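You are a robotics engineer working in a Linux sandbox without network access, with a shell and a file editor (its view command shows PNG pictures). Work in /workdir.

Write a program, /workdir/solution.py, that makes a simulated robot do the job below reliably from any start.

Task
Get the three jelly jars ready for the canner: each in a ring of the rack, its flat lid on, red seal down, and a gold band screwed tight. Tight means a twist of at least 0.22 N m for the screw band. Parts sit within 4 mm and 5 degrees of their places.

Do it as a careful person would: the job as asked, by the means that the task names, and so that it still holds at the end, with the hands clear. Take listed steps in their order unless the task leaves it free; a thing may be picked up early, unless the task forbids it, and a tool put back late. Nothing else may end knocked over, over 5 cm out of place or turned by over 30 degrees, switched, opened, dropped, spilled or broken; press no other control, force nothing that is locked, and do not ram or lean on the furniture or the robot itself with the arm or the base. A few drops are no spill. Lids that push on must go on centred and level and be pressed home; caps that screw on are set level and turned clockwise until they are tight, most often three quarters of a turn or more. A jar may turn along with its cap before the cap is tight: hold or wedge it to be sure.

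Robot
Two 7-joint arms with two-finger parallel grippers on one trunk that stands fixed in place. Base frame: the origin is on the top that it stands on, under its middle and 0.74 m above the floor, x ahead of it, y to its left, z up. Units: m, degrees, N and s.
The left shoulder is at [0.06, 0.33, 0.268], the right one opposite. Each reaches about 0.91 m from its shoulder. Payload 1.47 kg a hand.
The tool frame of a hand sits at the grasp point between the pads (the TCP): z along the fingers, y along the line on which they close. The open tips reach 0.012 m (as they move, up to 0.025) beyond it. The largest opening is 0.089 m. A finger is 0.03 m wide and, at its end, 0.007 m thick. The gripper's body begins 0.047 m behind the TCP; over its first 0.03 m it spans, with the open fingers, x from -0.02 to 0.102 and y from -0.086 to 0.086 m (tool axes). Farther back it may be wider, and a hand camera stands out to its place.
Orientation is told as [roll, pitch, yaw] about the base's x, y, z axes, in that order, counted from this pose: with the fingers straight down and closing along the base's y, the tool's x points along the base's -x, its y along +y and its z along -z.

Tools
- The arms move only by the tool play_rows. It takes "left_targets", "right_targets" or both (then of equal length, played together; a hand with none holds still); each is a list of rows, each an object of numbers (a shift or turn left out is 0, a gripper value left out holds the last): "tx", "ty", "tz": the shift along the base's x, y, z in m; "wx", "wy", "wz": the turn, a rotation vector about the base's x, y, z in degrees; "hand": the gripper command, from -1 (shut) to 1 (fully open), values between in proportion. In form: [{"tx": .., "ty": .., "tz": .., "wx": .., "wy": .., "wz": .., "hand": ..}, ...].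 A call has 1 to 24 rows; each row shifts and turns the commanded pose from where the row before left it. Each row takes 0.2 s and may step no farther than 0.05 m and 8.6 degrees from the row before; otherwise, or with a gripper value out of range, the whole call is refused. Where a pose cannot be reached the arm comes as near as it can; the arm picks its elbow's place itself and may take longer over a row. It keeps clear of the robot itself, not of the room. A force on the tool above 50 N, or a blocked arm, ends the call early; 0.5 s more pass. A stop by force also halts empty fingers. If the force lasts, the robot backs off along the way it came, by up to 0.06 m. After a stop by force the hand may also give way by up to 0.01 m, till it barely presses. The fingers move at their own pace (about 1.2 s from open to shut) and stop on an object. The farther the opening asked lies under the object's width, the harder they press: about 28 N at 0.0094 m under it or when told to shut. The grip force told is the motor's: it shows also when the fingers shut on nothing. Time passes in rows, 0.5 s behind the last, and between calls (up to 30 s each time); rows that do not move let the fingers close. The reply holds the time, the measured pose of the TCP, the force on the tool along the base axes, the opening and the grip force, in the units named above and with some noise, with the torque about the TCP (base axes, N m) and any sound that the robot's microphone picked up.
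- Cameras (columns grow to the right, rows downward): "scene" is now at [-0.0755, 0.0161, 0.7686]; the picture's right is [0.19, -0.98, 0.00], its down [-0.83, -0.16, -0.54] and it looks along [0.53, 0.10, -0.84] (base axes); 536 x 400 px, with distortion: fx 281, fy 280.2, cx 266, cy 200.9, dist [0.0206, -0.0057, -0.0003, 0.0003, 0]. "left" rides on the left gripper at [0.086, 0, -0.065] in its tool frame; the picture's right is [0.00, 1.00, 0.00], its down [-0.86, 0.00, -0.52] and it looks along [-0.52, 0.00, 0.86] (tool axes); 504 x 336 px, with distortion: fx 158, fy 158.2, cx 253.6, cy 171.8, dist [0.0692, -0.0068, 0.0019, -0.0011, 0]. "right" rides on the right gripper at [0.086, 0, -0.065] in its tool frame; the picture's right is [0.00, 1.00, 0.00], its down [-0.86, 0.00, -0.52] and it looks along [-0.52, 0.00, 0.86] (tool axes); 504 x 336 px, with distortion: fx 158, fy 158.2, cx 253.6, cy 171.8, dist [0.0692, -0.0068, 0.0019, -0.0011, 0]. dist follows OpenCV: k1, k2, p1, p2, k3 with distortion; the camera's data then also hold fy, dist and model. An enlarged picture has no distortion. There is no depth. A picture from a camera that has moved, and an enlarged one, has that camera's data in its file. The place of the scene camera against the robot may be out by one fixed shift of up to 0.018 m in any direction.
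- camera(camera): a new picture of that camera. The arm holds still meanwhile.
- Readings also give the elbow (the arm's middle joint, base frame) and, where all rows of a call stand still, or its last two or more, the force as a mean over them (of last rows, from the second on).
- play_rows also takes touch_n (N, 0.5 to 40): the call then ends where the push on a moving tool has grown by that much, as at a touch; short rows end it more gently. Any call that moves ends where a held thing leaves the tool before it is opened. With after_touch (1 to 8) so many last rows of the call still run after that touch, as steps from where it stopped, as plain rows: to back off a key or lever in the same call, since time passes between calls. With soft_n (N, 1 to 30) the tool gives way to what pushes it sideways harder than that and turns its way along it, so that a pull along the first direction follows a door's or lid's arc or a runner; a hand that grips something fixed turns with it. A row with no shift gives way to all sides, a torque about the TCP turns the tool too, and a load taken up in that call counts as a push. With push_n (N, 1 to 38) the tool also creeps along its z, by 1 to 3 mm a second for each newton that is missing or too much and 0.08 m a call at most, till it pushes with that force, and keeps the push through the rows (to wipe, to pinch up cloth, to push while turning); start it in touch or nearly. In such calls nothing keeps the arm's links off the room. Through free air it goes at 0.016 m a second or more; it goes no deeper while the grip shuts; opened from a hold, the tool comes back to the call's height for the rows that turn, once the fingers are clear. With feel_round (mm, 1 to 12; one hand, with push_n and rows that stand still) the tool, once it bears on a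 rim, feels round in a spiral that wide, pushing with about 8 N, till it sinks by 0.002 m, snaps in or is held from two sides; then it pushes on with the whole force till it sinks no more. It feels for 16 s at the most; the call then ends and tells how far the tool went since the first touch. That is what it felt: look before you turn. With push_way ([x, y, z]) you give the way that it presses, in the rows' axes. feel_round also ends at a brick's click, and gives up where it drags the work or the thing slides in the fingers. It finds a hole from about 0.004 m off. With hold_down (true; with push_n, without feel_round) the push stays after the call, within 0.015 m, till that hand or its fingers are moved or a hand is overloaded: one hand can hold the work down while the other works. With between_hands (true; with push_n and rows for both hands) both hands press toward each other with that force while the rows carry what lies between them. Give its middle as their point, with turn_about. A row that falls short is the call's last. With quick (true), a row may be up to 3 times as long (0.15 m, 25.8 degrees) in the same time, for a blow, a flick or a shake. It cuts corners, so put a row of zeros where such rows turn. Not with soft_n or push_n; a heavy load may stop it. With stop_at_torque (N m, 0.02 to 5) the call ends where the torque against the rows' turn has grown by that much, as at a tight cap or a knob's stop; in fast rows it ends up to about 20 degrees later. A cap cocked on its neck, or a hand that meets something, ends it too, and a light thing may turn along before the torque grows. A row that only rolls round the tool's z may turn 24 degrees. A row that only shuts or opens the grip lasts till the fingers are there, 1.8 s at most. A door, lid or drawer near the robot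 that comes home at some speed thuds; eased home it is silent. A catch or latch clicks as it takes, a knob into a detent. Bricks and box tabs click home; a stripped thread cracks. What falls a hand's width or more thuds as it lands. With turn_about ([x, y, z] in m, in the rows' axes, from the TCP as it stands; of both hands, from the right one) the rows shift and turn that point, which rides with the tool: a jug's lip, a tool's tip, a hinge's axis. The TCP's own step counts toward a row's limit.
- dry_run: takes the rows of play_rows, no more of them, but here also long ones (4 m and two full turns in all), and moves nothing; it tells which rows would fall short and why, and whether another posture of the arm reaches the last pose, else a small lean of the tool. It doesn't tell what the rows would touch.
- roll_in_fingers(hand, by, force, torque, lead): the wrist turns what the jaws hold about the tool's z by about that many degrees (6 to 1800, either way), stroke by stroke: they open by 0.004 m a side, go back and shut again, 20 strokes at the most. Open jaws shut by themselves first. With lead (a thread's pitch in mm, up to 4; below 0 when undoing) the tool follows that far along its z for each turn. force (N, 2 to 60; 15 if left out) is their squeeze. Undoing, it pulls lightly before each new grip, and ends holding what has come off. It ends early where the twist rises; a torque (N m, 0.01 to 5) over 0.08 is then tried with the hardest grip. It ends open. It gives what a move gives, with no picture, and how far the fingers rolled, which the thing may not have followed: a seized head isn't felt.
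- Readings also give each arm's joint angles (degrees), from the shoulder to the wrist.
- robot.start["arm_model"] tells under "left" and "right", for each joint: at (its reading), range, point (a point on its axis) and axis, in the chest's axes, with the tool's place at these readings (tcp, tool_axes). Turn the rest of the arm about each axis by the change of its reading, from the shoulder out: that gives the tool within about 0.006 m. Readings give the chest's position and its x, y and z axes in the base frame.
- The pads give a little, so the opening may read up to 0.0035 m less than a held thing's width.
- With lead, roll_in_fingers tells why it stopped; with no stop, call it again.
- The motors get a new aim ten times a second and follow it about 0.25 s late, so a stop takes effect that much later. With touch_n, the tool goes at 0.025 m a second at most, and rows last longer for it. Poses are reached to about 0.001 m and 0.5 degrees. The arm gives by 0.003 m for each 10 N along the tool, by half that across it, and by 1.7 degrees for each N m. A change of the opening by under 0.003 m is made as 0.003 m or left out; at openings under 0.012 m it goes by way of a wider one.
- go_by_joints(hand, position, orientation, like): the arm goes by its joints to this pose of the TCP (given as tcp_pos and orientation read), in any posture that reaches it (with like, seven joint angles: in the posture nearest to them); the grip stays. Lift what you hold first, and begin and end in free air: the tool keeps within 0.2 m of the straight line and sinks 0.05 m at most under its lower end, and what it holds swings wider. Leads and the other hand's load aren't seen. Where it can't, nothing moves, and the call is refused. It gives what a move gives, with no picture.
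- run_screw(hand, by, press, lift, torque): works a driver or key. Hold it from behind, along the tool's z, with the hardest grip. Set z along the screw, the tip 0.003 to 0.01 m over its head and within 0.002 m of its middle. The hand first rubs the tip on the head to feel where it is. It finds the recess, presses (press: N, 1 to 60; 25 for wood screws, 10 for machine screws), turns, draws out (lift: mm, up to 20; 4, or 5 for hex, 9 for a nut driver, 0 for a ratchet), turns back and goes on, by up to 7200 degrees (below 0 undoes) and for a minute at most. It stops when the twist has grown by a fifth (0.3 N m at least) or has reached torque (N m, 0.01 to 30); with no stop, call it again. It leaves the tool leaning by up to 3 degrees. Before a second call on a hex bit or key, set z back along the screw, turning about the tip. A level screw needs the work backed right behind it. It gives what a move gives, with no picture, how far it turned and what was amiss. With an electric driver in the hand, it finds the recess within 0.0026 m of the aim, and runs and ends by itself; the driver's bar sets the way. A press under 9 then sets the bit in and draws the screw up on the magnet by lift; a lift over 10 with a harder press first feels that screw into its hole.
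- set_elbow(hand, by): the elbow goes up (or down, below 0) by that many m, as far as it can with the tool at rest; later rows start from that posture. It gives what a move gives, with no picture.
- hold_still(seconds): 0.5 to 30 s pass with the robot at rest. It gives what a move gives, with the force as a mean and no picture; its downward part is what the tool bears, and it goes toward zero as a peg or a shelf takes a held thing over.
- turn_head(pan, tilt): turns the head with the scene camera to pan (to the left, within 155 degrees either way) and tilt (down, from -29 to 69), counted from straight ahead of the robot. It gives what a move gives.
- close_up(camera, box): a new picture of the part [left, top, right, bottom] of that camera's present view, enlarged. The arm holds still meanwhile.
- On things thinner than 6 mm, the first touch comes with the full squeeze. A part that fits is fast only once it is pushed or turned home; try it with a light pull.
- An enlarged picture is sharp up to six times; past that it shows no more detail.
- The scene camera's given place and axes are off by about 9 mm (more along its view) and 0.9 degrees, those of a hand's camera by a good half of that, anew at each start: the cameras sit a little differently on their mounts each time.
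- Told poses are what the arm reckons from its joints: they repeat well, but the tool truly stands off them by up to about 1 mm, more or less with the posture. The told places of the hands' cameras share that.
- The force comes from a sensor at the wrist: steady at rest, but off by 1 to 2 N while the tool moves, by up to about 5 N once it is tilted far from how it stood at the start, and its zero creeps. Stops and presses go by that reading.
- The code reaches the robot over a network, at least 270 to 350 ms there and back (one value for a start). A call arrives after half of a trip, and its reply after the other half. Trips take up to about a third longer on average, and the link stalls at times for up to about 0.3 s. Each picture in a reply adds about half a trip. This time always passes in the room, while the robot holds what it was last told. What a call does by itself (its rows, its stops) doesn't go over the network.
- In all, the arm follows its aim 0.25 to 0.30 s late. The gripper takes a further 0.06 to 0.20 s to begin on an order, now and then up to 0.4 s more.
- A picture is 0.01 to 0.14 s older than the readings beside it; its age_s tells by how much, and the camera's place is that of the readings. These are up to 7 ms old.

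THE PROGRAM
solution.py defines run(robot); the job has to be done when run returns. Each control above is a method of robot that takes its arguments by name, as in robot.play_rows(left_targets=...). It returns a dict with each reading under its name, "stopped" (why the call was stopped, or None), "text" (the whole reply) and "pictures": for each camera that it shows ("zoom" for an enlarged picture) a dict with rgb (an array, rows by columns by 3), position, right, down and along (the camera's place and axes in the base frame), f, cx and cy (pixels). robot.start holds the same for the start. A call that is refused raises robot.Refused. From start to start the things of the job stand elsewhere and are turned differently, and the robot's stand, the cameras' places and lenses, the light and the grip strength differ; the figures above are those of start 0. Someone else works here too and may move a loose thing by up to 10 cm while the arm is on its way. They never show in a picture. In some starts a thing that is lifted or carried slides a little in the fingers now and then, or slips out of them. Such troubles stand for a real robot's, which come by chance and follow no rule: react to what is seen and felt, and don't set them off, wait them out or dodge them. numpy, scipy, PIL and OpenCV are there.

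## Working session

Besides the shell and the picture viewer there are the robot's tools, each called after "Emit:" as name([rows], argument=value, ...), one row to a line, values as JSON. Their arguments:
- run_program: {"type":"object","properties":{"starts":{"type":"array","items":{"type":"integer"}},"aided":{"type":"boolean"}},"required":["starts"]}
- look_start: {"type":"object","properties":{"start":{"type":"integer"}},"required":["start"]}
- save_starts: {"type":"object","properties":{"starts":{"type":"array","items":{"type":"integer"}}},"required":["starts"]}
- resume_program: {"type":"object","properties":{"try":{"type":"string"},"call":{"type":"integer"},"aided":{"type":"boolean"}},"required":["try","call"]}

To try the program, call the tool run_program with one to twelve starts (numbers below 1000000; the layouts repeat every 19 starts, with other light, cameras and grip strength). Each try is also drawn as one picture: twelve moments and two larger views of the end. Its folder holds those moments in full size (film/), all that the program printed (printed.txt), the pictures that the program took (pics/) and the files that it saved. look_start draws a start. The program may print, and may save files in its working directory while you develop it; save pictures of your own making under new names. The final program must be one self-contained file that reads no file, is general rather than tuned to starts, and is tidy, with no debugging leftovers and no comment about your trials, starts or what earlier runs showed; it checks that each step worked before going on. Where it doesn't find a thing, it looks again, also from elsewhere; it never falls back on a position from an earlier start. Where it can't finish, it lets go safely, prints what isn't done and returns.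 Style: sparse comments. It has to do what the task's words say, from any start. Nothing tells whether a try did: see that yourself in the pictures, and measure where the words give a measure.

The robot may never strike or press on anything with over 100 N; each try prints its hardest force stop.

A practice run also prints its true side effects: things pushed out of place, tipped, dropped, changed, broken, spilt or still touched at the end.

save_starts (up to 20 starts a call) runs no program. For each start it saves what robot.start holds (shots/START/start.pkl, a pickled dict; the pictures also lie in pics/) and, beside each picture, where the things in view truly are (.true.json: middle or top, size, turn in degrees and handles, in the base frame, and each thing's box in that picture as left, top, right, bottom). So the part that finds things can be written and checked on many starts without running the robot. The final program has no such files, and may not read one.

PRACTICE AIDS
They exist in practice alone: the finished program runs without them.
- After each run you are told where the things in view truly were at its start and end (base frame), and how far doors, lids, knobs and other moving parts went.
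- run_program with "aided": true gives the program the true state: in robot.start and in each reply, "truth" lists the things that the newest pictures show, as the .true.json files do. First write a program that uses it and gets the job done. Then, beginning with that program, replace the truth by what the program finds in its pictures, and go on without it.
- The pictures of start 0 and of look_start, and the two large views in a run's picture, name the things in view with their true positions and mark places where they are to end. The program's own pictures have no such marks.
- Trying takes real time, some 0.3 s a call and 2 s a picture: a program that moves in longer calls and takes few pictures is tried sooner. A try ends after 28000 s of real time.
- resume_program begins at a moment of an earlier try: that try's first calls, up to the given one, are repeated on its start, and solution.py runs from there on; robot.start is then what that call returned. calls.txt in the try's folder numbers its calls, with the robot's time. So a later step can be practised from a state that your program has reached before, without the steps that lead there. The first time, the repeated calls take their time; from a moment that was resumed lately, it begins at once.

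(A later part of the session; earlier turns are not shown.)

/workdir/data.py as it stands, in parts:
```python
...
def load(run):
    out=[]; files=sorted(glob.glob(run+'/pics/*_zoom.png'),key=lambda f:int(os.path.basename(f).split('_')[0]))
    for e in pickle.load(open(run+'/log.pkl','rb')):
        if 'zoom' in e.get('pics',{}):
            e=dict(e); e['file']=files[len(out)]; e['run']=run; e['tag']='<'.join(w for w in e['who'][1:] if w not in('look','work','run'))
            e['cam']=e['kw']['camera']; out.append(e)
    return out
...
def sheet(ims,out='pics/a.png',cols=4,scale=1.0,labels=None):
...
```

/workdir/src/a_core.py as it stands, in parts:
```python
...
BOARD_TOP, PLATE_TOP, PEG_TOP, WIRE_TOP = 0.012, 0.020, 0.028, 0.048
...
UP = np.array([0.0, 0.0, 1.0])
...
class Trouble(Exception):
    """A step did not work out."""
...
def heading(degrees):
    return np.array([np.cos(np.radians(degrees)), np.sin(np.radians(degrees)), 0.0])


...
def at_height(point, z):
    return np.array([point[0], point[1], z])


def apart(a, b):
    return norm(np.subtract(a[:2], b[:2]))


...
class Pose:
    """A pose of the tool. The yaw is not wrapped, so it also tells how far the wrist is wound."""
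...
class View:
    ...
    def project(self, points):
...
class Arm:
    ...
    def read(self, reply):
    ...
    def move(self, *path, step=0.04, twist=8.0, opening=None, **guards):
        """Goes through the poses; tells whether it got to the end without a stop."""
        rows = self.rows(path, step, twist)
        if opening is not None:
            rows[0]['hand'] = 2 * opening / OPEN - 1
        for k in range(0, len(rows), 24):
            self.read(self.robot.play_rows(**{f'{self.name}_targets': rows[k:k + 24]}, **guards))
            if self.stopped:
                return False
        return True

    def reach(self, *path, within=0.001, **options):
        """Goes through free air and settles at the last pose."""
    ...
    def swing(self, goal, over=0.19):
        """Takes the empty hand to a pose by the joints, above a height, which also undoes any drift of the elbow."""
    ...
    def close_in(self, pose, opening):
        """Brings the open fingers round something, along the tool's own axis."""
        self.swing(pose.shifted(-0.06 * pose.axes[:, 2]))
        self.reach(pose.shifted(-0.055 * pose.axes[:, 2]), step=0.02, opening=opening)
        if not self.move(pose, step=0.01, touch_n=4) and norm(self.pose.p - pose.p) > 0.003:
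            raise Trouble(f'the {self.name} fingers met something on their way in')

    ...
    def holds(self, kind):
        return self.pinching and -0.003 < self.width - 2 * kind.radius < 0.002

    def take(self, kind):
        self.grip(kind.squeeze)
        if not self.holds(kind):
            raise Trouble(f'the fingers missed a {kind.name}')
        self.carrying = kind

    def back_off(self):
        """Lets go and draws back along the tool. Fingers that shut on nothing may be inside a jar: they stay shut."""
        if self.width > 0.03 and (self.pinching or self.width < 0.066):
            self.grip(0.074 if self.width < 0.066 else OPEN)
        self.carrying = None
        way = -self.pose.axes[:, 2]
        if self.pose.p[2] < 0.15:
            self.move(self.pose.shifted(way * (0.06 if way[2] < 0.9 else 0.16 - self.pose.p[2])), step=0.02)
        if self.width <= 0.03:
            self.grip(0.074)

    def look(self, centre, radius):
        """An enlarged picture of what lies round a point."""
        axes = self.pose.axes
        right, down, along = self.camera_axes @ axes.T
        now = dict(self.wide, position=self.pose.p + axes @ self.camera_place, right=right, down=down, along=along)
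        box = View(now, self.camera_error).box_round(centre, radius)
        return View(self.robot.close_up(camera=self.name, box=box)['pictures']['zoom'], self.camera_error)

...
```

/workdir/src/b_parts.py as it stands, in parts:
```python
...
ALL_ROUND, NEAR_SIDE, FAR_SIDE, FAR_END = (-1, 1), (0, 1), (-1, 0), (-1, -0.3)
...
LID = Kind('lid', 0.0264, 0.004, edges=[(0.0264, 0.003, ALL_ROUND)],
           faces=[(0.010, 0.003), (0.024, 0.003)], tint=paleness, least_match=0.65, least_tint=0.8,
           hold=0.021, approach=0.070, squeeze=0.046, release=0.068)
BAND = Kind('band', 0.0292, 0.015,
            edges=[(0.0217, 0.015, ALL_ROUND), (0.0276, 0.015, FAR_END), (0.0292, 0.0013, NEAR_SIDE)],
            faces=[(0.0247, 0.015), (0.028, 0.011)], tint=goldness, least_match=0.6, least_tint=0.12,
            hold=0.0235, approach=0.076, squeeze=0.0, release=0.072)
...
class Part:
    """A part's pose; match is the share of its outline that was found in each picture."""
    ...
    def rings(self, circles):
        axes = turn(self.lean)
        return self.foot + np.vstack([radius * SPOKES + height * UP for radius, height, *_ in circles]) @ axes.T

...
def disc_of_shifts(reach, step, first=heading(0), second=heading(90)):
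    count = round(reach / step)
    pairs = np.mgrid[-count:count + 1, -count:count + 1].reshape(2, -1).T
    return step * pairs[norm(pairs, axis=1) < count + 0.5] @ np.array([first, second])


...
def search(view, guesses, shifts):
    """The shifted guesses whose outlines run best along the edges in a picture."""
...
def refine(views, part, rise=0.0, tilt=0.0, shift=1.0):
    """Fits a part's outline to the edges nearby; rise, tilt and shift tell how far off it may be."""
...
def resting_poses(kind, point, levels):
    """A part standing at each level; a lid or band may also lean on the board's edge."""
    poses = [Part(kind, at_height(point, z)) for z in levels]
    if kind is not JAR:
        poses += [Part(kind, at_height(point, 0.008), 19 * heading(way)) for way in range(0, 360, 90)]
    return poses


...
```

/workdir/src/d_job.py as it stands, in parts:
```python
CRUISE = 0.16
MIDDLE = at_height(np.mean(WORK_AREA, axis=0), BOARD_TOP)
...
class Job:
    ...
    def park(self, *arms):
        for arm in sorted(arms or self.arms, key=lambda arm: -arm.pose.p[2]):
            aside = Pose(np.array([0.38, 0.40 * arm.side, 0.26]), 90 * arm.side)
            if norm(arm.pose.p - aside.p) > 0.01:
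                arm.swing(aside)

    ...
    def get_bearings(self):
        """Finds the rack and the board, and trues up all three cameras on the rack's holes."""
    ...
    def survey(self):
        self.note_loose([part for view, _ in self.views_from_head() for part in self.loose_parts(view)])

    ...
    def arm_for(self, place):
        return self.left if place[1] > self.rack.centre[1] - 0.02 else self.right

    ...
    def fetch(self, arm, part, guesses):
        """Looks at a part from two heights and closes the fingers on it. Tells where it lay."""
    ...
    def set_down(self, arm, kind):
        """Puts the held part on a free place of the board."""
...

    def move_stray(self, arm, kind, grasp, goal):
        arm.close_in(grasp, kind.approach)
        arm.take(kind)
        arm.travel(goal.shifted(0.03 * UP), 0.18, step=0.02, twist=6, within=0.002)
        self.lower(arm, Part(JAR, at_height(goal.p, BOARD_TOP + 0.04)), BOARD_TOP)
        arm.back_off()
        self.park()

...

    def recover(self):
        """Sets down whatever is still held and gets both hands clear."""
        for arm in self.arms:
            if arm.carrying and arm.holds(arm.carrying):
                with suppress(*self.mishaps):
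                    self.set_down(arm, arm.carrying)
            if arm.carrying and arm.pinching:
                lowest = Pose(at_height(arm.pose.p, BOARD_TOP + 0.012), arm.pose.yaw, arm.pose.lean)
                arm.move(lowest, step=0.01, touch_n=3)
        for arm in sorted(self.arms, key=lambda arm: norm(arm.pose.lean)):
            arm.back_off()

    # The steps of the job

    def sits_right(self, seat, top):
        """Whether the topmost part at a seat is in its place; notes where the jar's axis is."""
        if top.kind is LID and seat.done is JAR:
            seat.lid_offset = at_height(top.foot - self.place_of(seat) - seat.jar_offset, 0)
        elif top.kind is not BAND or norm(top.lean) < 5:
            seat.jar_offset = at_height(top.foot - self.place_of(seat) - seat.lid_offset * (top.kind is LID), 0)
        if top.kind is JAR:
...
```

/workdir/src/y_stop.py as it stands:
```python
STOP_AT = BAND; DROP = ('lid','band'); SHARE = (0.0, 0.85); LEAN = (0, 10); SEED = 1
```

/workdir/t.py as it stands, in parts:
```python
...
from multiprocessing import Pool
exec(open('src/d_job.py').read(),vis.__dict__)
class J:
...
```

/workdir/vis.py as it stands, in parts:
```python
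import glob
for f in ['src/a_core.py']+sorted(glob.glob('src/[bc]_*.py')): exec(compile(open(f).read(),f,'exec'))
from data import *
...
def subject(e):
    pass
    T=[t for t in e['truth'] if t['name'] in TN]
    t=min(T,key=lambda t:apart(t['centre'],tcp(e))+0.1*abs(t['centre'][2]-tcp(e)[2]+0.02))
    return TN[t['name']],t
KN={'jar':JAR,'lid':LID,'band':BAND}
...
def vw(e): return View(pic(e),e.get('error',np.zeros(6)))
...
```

View /workdir/pics/a.png

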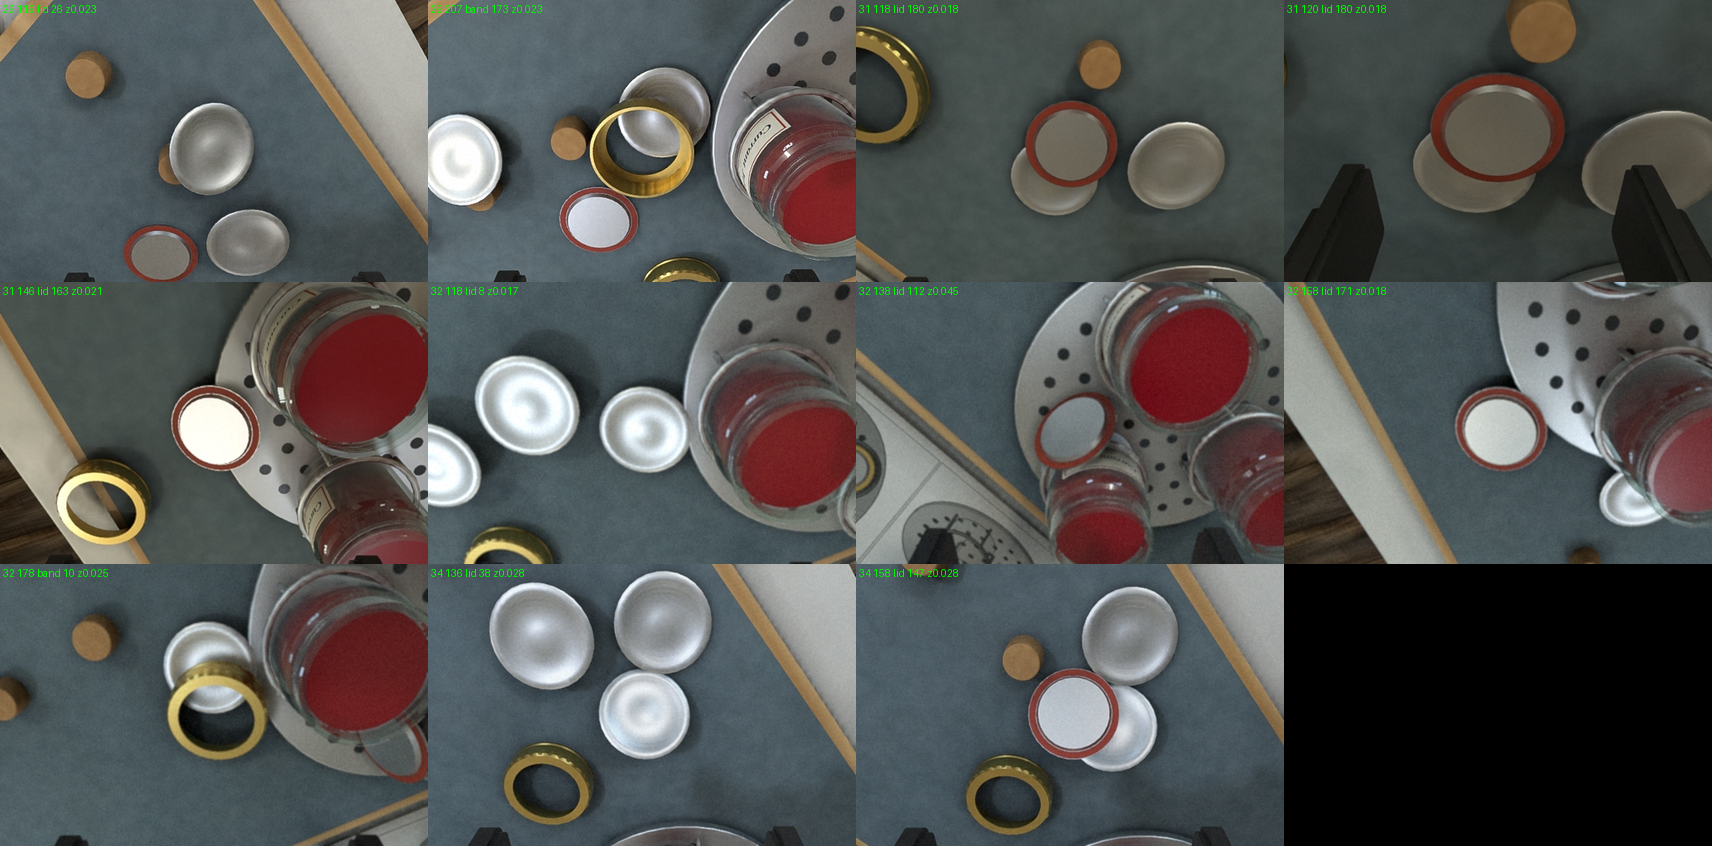

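```bash
cd /workdir && cp -r src src_bak3 && python3 - <<'P'
p='src/d_job.py'; s=open(p).read()
s=s.replace('''    def move_stray(self, arm, kind, grasp, goal):''','''    def turn_over(self, giver, kind):
        """The other hand takes the held part from the opposite side and sets it down."""
        taker, meeting = self.arms[giver is self.left], at_height(MIDDLE, 0.28)

        def facing(arm, yaw, deeper):
            place = meeting + (kind.hold - kind.height / 2 - deeper) * arm.side * heading(90)
            return Pose(place, yaw * arm.side, -90 * arm.side * heading(0))

        giver.swing(facing(giver, 210, 0), over=meeting[2])
        giver.reach(facing(giver, 210, 0))
        if not giver.holds(kind):
            raise Trouble(f'a {kind.name} slipped out of the fingers')
        taker.swing(facing(taker, 120, -0.1), over=meeting[2])
        taker.close_in(facing(taker, 120, 0.003), kind.approach)
        taker.take(kind)
        giver.back_off()
        self.park(giver)
        taker.swing(Pose(meeting + 0.1 * taker.side * heading(90), 120 * taker.side), over=meeting[2])
        return self.set_down(taker, kind)

    def move_stray(self, arm, kind, grasp, goal):''')
a=s.index("    def recover(self):"); b=s.index("    # The steps of the job")
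s=s[:a]+'''    def recover(self):
        """Gets both hands clear and sets down whatever is still held."""
        for arm in sorted(self.arms, key=lambda arm: (arm.carrying is not None, norm(arm.pose.lean))):
            if arm.carrying and arm.holds(arm.carrying):
                with suppress(*self.mishaps):
                    self.set_down(arm, arm.carrying)
            if arm.carrying and arm.pinching:
                lowest = Pose(at_height(arm.pose.p, BOARD_TOP + 0.012), arm.pose.yaw, arm.pose.lean)
                arm.move(lowest, step=0.01, touch_n=3)
            arm.back_off()

'''+s[b:]
open(p,'w').write(s)
p='src/a_core.py'; s=open(p).read()
s=s.replace('''        if self.pose.p[2] < 0.15:
            self.move(''','''        if self.pose.p[2] < 0.15 or way[2] < 0.9:
            self.move(''')
open(p,'w').write(s)
P
cat > src/z_flip.py <<'P'
_step4 = Job.step
def _stats(self, seats):
    import random
    if self.board is None: self.get_bearings()
    rng = random.Random(int(abs(self.scene_error[0]) * 1e7) + SEED)
    self.survey()
    todo = [p for p in self.loose if p.kind is LID][:1] + [p for p in self.loose if p.kind is BAND and norm(p.lean) < 1][:2]
    for k, part in enumerate(todo):
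        kind, arm = part.kind, self.arm_for(part.foot)
        try:
            self.park()
            self.fetch(arm, part, resting_poses(kind, part.foot, [BOARD_TOP, 0] + [PEG_TOP] * (kind is LID)))
            part = self.turn_over(arm, kind); self.loose.append(part)
            c = part.foot; self.park(); arm = self.arm_for(c)
            for yaw in (70, 200):
                pose = Pose(at_height(c, CRUISE), yaw * arm.side)
                arm.swing(pose); arm.reach(pose, within=0.003); arm.look(c, 0.08)
                arm.reach(Pose(at_height(c, c[2] + 0.04 + kind.height), pose.yaw), within=0.003); arm.look(c + kind.height * UP, 0.055)
            print('flip', kind.name, c.round(3), [(t['centre'], t['tilt']) for t in SPY.truth if apart(t['centre'], c) < 0.03 and kind.name in t['name']], SPY.n)
        except Trouble as e:
            print('skip', kind.name, e); self.recover()
    self.survey()
    raise KeyboardInterrupt
Job.step = _stats
_run2 = run
def run(robot):
    with suppress(KeyboardInterrupt): _run2(robot)
P
./build.sh a_core.py b_parts.py b_rack.py b_toppled.py d_job.py y_stop.py z_dbg.py z_flip.py
```

```text
(no output)
```

Emit:
run_program(starts=[30], aided=true)

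```text
start 30: the program ran to its end; ended at 316 s after 155 calls; force stops 0; side effects: none; picture: runs/031_start30/film.png
truly, at the start (base frame, m): jelly jar middle [0.293, -0.238, 0.052], turned 103.0 degrees; flat lid middle [0.485, 0.175, 0.03], turned 90.0 degrees; jelly jar middle [0.409, -0.27, 0.052], turned -161.0 degrees; flat lid middle [0.485, 0.243, 0.03], turned 90.0 degrees; jelly jar middle [0.342, -0.126, 0.052], turned 101.0 degrees; flat lid middle [0.485, 0.311, 0.03], turned 90.0 degrees; screw band middle [0.356, 0.16, 0.02], turned 88.0 degrees; screw band middle [0.293, 0.288, 0.02], turned -68.0 degrees; screw band middle [0.405, 0.323, 0.02], turned 144.0 degrees; canning rack middle [0.4, 0.025, 0.03], turned 90.0 degrees; parts board middle [0.43, 0.025, 0.014], turned 90.0 degrees; leaflet middle [0.17, 0.025, 0.133], turned 90.0 degrees
truly, at the end (base frame, m): jelly jar middle [0.293, -0.238, 0.052], turned 103.0 degrees; flat lid middle [0.47, -0.109, 0.014], turned -177.0 degrees; jelly jar middle [0.409, -0.27, 0.052], turned -161.0 degrees; flat lid middle [0.485, 0.243, 0.03], turned 90.0 degrees; jelly jar middle [0.342, -0.126, 0.052], turned 101.0 degrees; flat lid middle [0.485, 0.311, 0.03], turned 90.0 degrees; screw band middle [0.419, -0.179, 0.02], turned -123.0 degrees; screw band middle [0.51, -0.19, 0.02], turned -41.0 degrees; screw band middle [0.405, 0.323, 0.02], turned 144.0 degrees; canning rack middle [0.4, 0.025, 0.03], turned 90.0 degrees
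flip lid [ 0.47  -0.11   0.012] [([0.47, -0.109, 0.014], 180)] 67
flip band [ 0.42  -0.18   0.012] [([0.419, -0.179, 0.02], 180)] 108
flip band [ 0.51  -0.19   0.012] [([0.51, -0.19, 0.02], 180)] 150
```

```bash
cd /workdir && grep -n "turn_over" runs/031_start30/trace.txt | head -17 | sed 's/play_rows //; s/<_stats//; s/, /,/g' | cut -c1-200; cat > t3.py <<'P'
from vis import *
import matplotlib; matplotlib.use('Agg'); import matplotlib.pyplot as plt
D=[e for e in load('runs/031_start30') if e['cam']!='scene' and e['tag'].startswith('_stats')]
fig,ax=plt.subplots(3,4,figsize=(18,11))
for e,a in zip(D[:8],ax.ravel()):
    k,t=subject(e); v=vw(e); a.imshow(v.rgb); kk=KN[k]
    foot=at_height(np.array(t['centre']),BOARD_TOP)
    circles={'lid':[(0.0264,0.004),(0.0215,0.004)],'band':[(0.0292,0.015),(0.0217,0.0)]}[k]
    px=v.project(Part(kk,foot).rings(circles)); a.plot(*px.T,'g.',ms=2); a.set_xlim(px[:,0].min()-15,px[:,0].max()+15); a.set_ylim(px[:,1].max()+25,px[:,1].min()-25); a.axis('off')
for e,a in zip(D[8:],ax[2]):
    k,t=subject(e); v=vw(e); foot=at_height(np.array(t['centre']),BOARD_TOP); px=v.project(Part(BAND,foot).rings([(0.0292,0.015)]))
    a.imshow(v.rgb); a.set_xlim(px[:,0].min()-15,px[:,0].max()+15); a.set_ylim(px[:,1].max()+25,px[:,1].min()-25); a.axis('off')
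plt.tight_layout(); plt.savefig('pics/a.png',dpi=85)
P
python3 t3.py
```

```text
53:35 move<reach<swing<turn_over {} t62.9 l [0.485,0.1753,0.2806] [-0.1,-0.5,105.0] F[0.2,-0.1,0.2] T[0.01,0.02,0.0] w0.0525 g15.7 q[42,-5,-21,114,-2,72,-53]  
55:36 go_by_joints swing<turn_over  t66.1 l [0.4455,0.0439,0.28] [89.8,-29.8,-179.9] F[-0.4,-0.8,0.5] T[0.06,-0.02,0.08] w0.0525 g15.7 q[36,3,-30,139,96,87,-22]  
57:37 move<reach<turn_over {} t67.6 l [0.4445,0.0437,0.2796] [90.3,-30.3,179.8] F[-0.7,-0.8,0.3] T[0.02,-0.02,0.11] w0.0525 g15.7 q[36,3,-30,139,96,88,-21]  
59:38 move<reach<swing<turn_over {} t69.2 r [0.3797,-0.4001,0.2801] [0.1,0.1,-90.2] F[0.1,0.0,-0.2] T[0.01,0.01,-0.01] w0.0888 g0.1 q[44,-43,-42,134,-27,82,-75]  
60:39 go_by_joints swing<turn_over  t72.6 r [0.4452,-0.0946,0.2799] [-90.1,60.1,-180.0] F[-0.8,0.3,-0.1] T[0.01,-0.01,-0.12] w0.0888 g0.2 q[42,3,-45,139,90,94,-112]  
61:40 go_by_joints swing<close_in<turn_over  t73.8 r [0.4455,-0.0506,0.2797] [-90.1,60.1,-179.8] F[-0.6,0.2,-0.3] T[0.02,-0.01,-0.1] w0.0888 g0.0 q[46,4,-41,139,95,89,-112]  
62:41 move<reach<close_in<turn_over {} t75.4 r [0.4443,-0.0463,0.2804] [-90.1,60.1,179.6] F[-0.5,0.2,-0.3] T[0.02,-0.01,-0.07] w0.07 g0.2 q[46,3,-40,139,96,88,-112]  
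63:42 move<close_in<turn_over {'touch_n': 4} t78.9 r [0.4454,0.0086,0.2792] [-90.2,59.6,179.6] F[-0.6,0.2,-0.1] T[-0.01,-0.01,-0.09] w0.07 g0.1 q[50,5,-35,137,104,83,-111]  
65:43 grip<take<turn_over {} t81.2 r [0.4446,0.0086,0.2797] [-90.3,59.6,179.6] F[-1.5,-0.4,0.5] T[0.01,-0.01,-0.06] w0.0521 g15.8 q[50,5,-35,137,104,83,-111]  
67:44 grip<back_off<turn_over {} t83.0 l [0.4445,0.0438,0.28] [90.3,-30.3,179.9] F[-0.9,-0.7,0.6] T[0.07,-0.02,0.16] w0.0739 g0.1 q[36,3,-30,139,96,87,-21]  
69:45 move<back_off<turn_over {} t84.9 l [0.4447,0.1038,0.2798] [90.3,-30.3,179.9] F[-0.6,-1.1,0.5] T[0.05,-0.02,0.11] w0.0739 g0.1 q[30,3,-34,139,88,94,-21]  
70:46 go_by_joints swing<park<turn_over  t88.5 l [0.3803,0.3999,0.2598] [0.1,-0.1,90.0] F[-0.3,0.0,0.2] T[0.0,-0.05,0.0] w0.0739 g0.0 q[43,-43,-43,137,-28,78,-75]  
72:47 go_by_joints swing<turn_over  t91.8 r [0.4456,-0.0751,0.2804] [-0.1,0.0,-119.8] F[-0.2,0.1,-0.2] T[-0.02,-0.03,0.0] w0.0521 g15.8 q[42,-3,-8,112,0,71,-26]  
81:51 move<lower<set_down<turn_over {'touch_n': 2} t102.6 r [0.47,-0.1093,0.063] [0.0,-0.1,-100.0] F[-0.1,0.2,-0.1] T[-0.03,-0.01,0.01] w0.0521 g15.8 q[40,15,-12,129,5,37,-55]  
83:52 move<lower<set_down<turn_over {'touch_n': 2} t105.7 r [0.4698,-0.1095,0.0351] [0.0,-0.1,-100.0] F[-0.6,-0.1,0.9] T[-0.02,0.01,0.01] w0.0521 g15.8 q[39,18,-10,130,6,32,-56] stopped in row 11 (rig
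86:53 grip<let_go<set_down<turn_over {} t107.2 r [0.4699,-0.1095,0.035] [0.0,-0.1,-100.0] F[0.0,0.1,0.0] T[-0.02,0.01,0.01] w0.068 g0.1 q[39,18,-10,130,6,32,-56]  
135:77 move<reach<swing<turn_over {} t150.0 l [0.3559,0.1599,0.2794] [0.3,0.2,130.4] F[0.0,0.3,-0.1] T[-0.07,0.0,0.0] w0.0584 g26.5 q[43,-27,-11,134,-5,73,-15]  Traceback (most recent call last):
  File "/workdir/t3.py", line 2, in <module>
    import matplotlib; matplotlib.use('Agg'); import matplotlib.pyplot as plt
    ^^^^^^^^^^^^^^^^^
ModuleNotFoundError: No module named 'matplotlib'
```

View /workdir/pics/a.png

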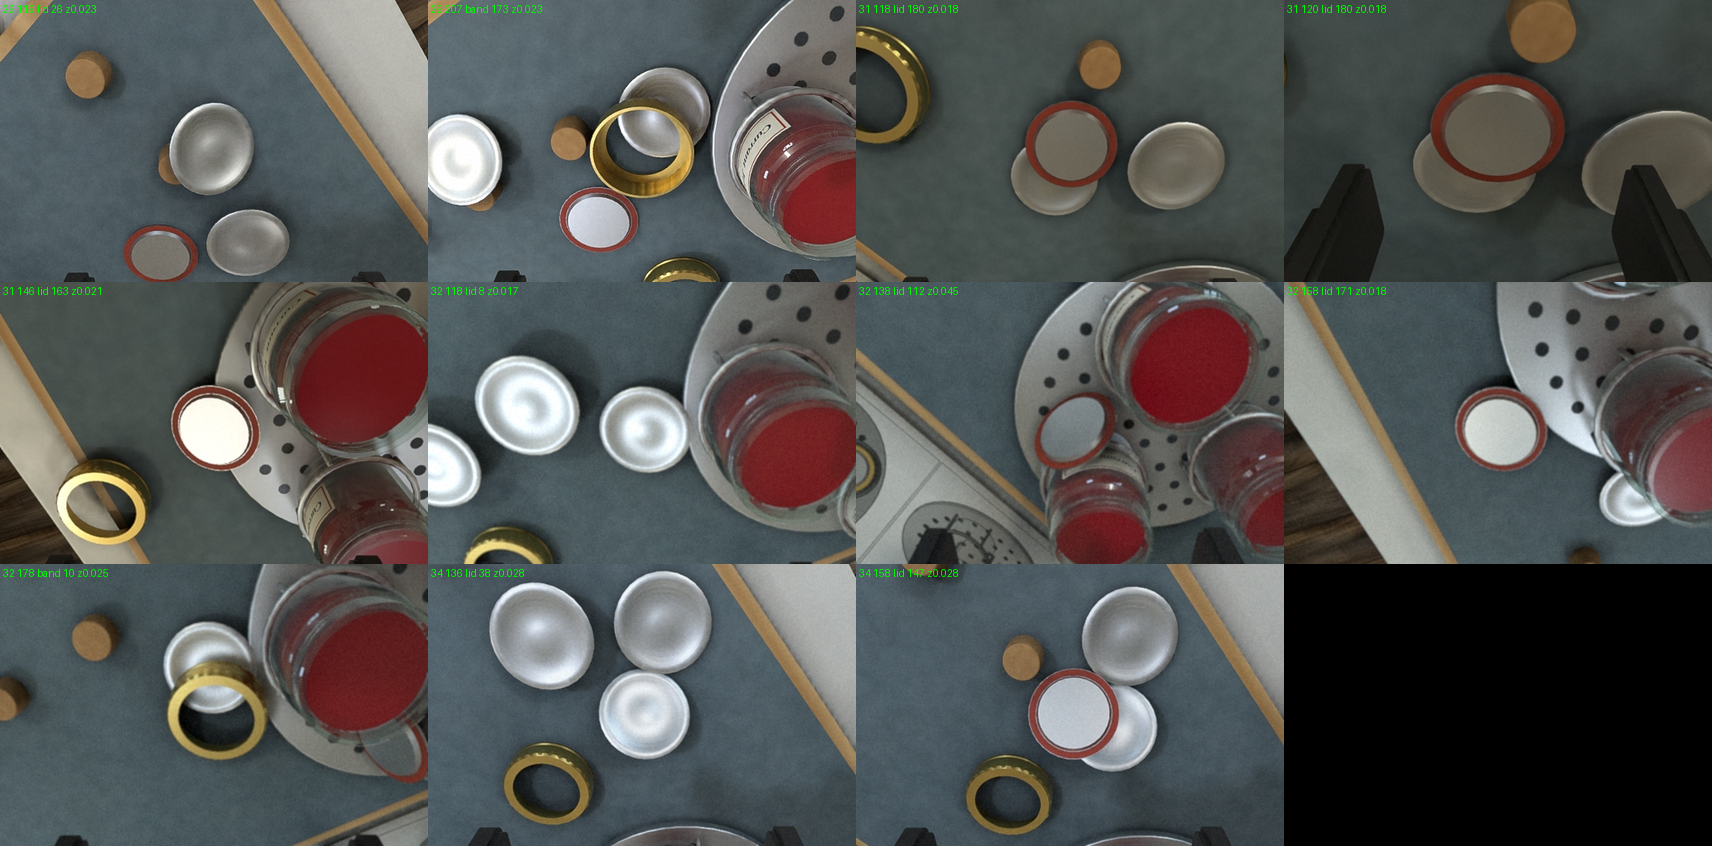

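```bash
cd /workdir && cat > t3.py <<'P'
from vis import *
D=[e for e in load('runs/031_start30') if e['cam']!='scene' and e['tag'].startswith('_stats')]
ims=[]
for i,e in enumerate(D[:8]):
    k,t=subject(e); v=vw(e); kk=KN[k]
    foot=at_height(np.array(t['centre']),BOARD_TOP)
    circles={'lid':[(0.0264,0.004),(0.0215,0.004)],'band':[(0.0292,0.015),(0.0217,0.0)]}[k]
    px=v.project(Part(kk,foot).rings(circles)); c=(px.min(0)+px.max(0))/2; s=400/(np.ptp(px,axis=0).max()*1.25)
    M=np.array([[s,0,200-s*c[0]],[0,s,200-s*c[1]]]); im=cv2.warpAffine(v.rgb,M,(400,400),flags=cv2.INTER_CUBIC)
    for q in (px-c)[::3]*s+200: cv2.circle(im,(int(q[0]*8),int(q[1]*8)),10,(0,255,0),-1,cv2.LINE_AA,3)
    ims.append(im)
sheet(ims,cols=4)
P
python3 t3.py
```

```text
(no output)
```

View /workdir/pics/a.png

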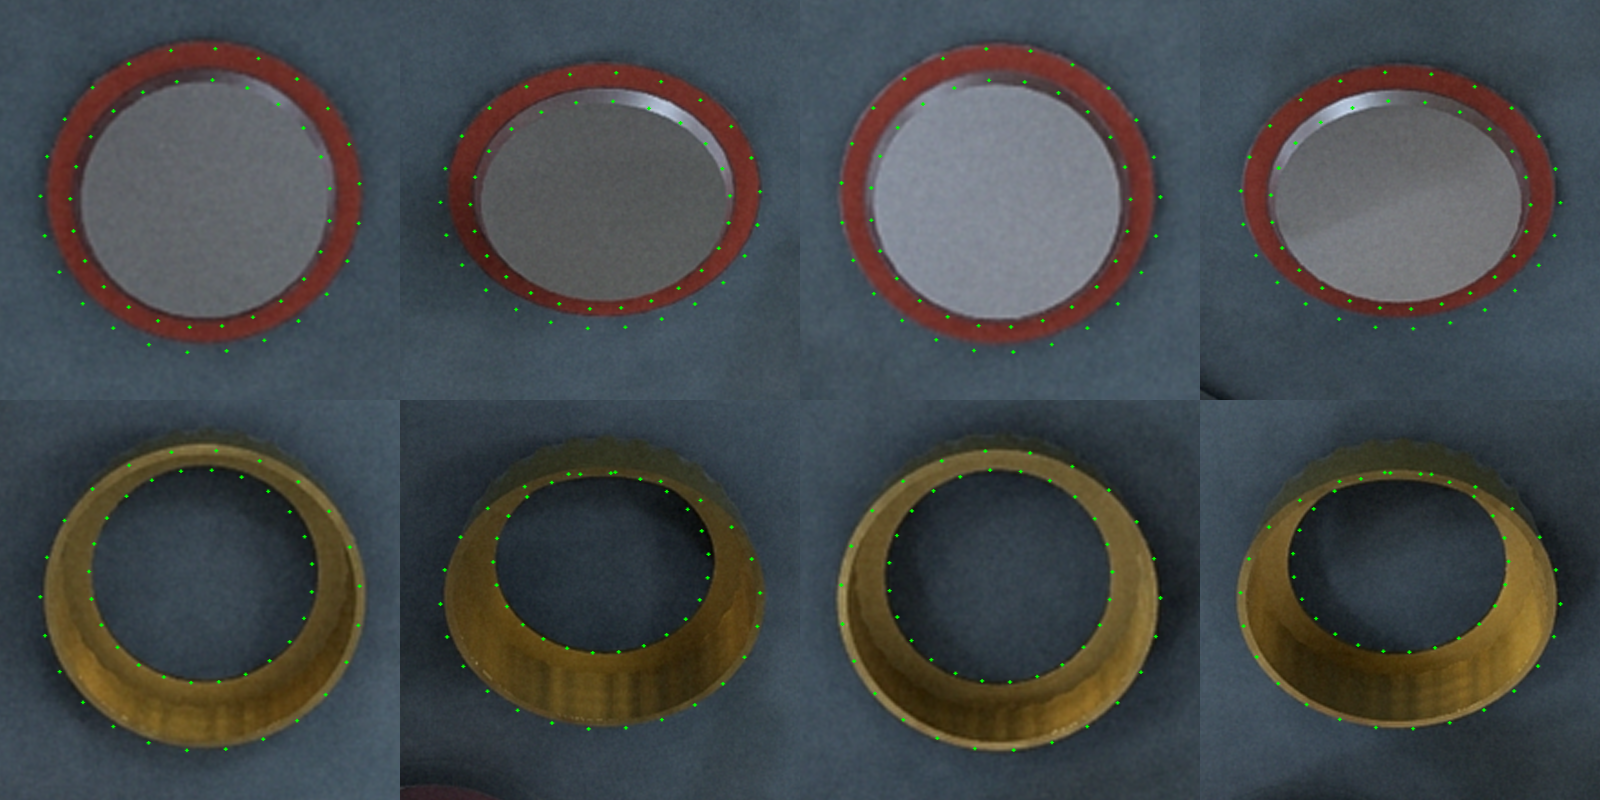

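```bash
cd /workdir && cat > t3.py <<'P'
from vis import *
D=[e for e in load('runs/031_start30') if e['cam']!='scene' and e['tag'].startswith('_stats')]
def ev(kind,es):
    out=[]
    for a,b in zip(es[::2],es[1::2]):
        k,t=subject(a); foot=at_height(np.array(t['centre']),BOARD_TOP)
        p=Part(kind,foot)
        p=search(vw(b),[p],disc_of_shifts(0.003,0.0005))[0]
        p=refine([vw(a),vw(b)],p,0.01,20); out.append(np.r_[p.match,(p.foot[2]-BOARD_TOP)*1000,norm(p.lean)])
    return np.array(out)
for r in (0.0258,0.0261,0.0264):
  for h in (0.001,0.002):
    for r2 in (0.0202,0.0207,0.0212):
        o=ev(replace(LID,edges=[(r,h,ALL_ROUND),(r2,0.004,FAR_SIDE)]),D[:4]); print('lid',r,h,r2,o.mean(0).round(2))
for r in (0.0286,0.0289,0.0292):
  for h in (0.0142,0.015):
    for h2 in (0.0,0.001):
        o=ev(replace(BAND,edges=[(r,h,ALL_ROUND),(0.0217,h2,FAR_SIDE)]),D[4:]); print('band',r,h,h2,o.mean(0).round(2))
P
python3 t3.py
```

```text
lid 0.0258 0.001 0.0202 [0.8  0.92 0.63]
lid 0.0258 0.001 0.0207 [0.65 0.54 0.85]
lid 0.0258 0.001 0.0212 [0.67 0.67 1.38]
lid 0.0258 0.002 0.0202 [0.9  0.24 0.66]
lid 0.0258 0.002 0.0207 [ 0.83 -0.04  0.58]
lid 0.0258 0.002 0.0212 [ 0.71 -0.07  0.49]
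lid 0.0261 0.001 0.0202 [0.84 0.41 0.35]
lid 0.0261 0.001 0.0207 [ 0.72 -0.1   0.36]
lid 0.0261 0.001 0.0212 [ 0.64 -0.09  0.57]
lid 0.0261 0.002 0.0202 [ 0.89 -0.1   0.28]
lid 0.0261 0.002 0.0207 [ 0.88 -0.45  0.33]
lid 0.0261 0.002 0.0212 [ 0.73 -0.74  0.48]
lid 0.0264 0.001 0.0202 [ 0.85 -0.    1.18]
lid 0.0264 0.001 0.0207 [ 0.76 -0.68  1.04]
lid 0.0264 0.001 0.0212 [ 0.65 -1.1   1.4 ]
lid 0.0264 0.002 0.0202 [ 0.82 -0.37  1.21]
lid 0.0264 0.002 0.0207 [ 0.83 -0.76  1.11]
lid 0.0264 0.002 0.0212 [ 0.71 -1.29  1.17]
band 0.0286 0.0142 0.0 [0.65 1.23 1.44]
band 0.0286 0.0142 0.001 [0.65 0.38 0.66]
band 0.0286 0.015 0.0 [0.71 0.78 2.11]
band 0.0286 0.015 0.001 [0.66 0.85 1.01]
band 0.0289 0.0142 0.0 [0.85 1.24 0.87]
band 0.0289 0.0142 0.001 [0.76 1.19 0.34]
band 0.0289 0.015 0.0 [0.83 0.53 1.55]
band 0.0289 0.015 0.001 [0.83 0.47 0.69]
band 0.0292 0.0142 0.0 [0.91 0.59 0.58]
band 0.0292 0.0142 0.001 [0.88 0.63 0.32]
band 0.0292 0.015 0.0 [ 0.8  -0.21  1.22]
band 0.0292 0.015 0.001 [ 0.92 -0.2   0.39]
```

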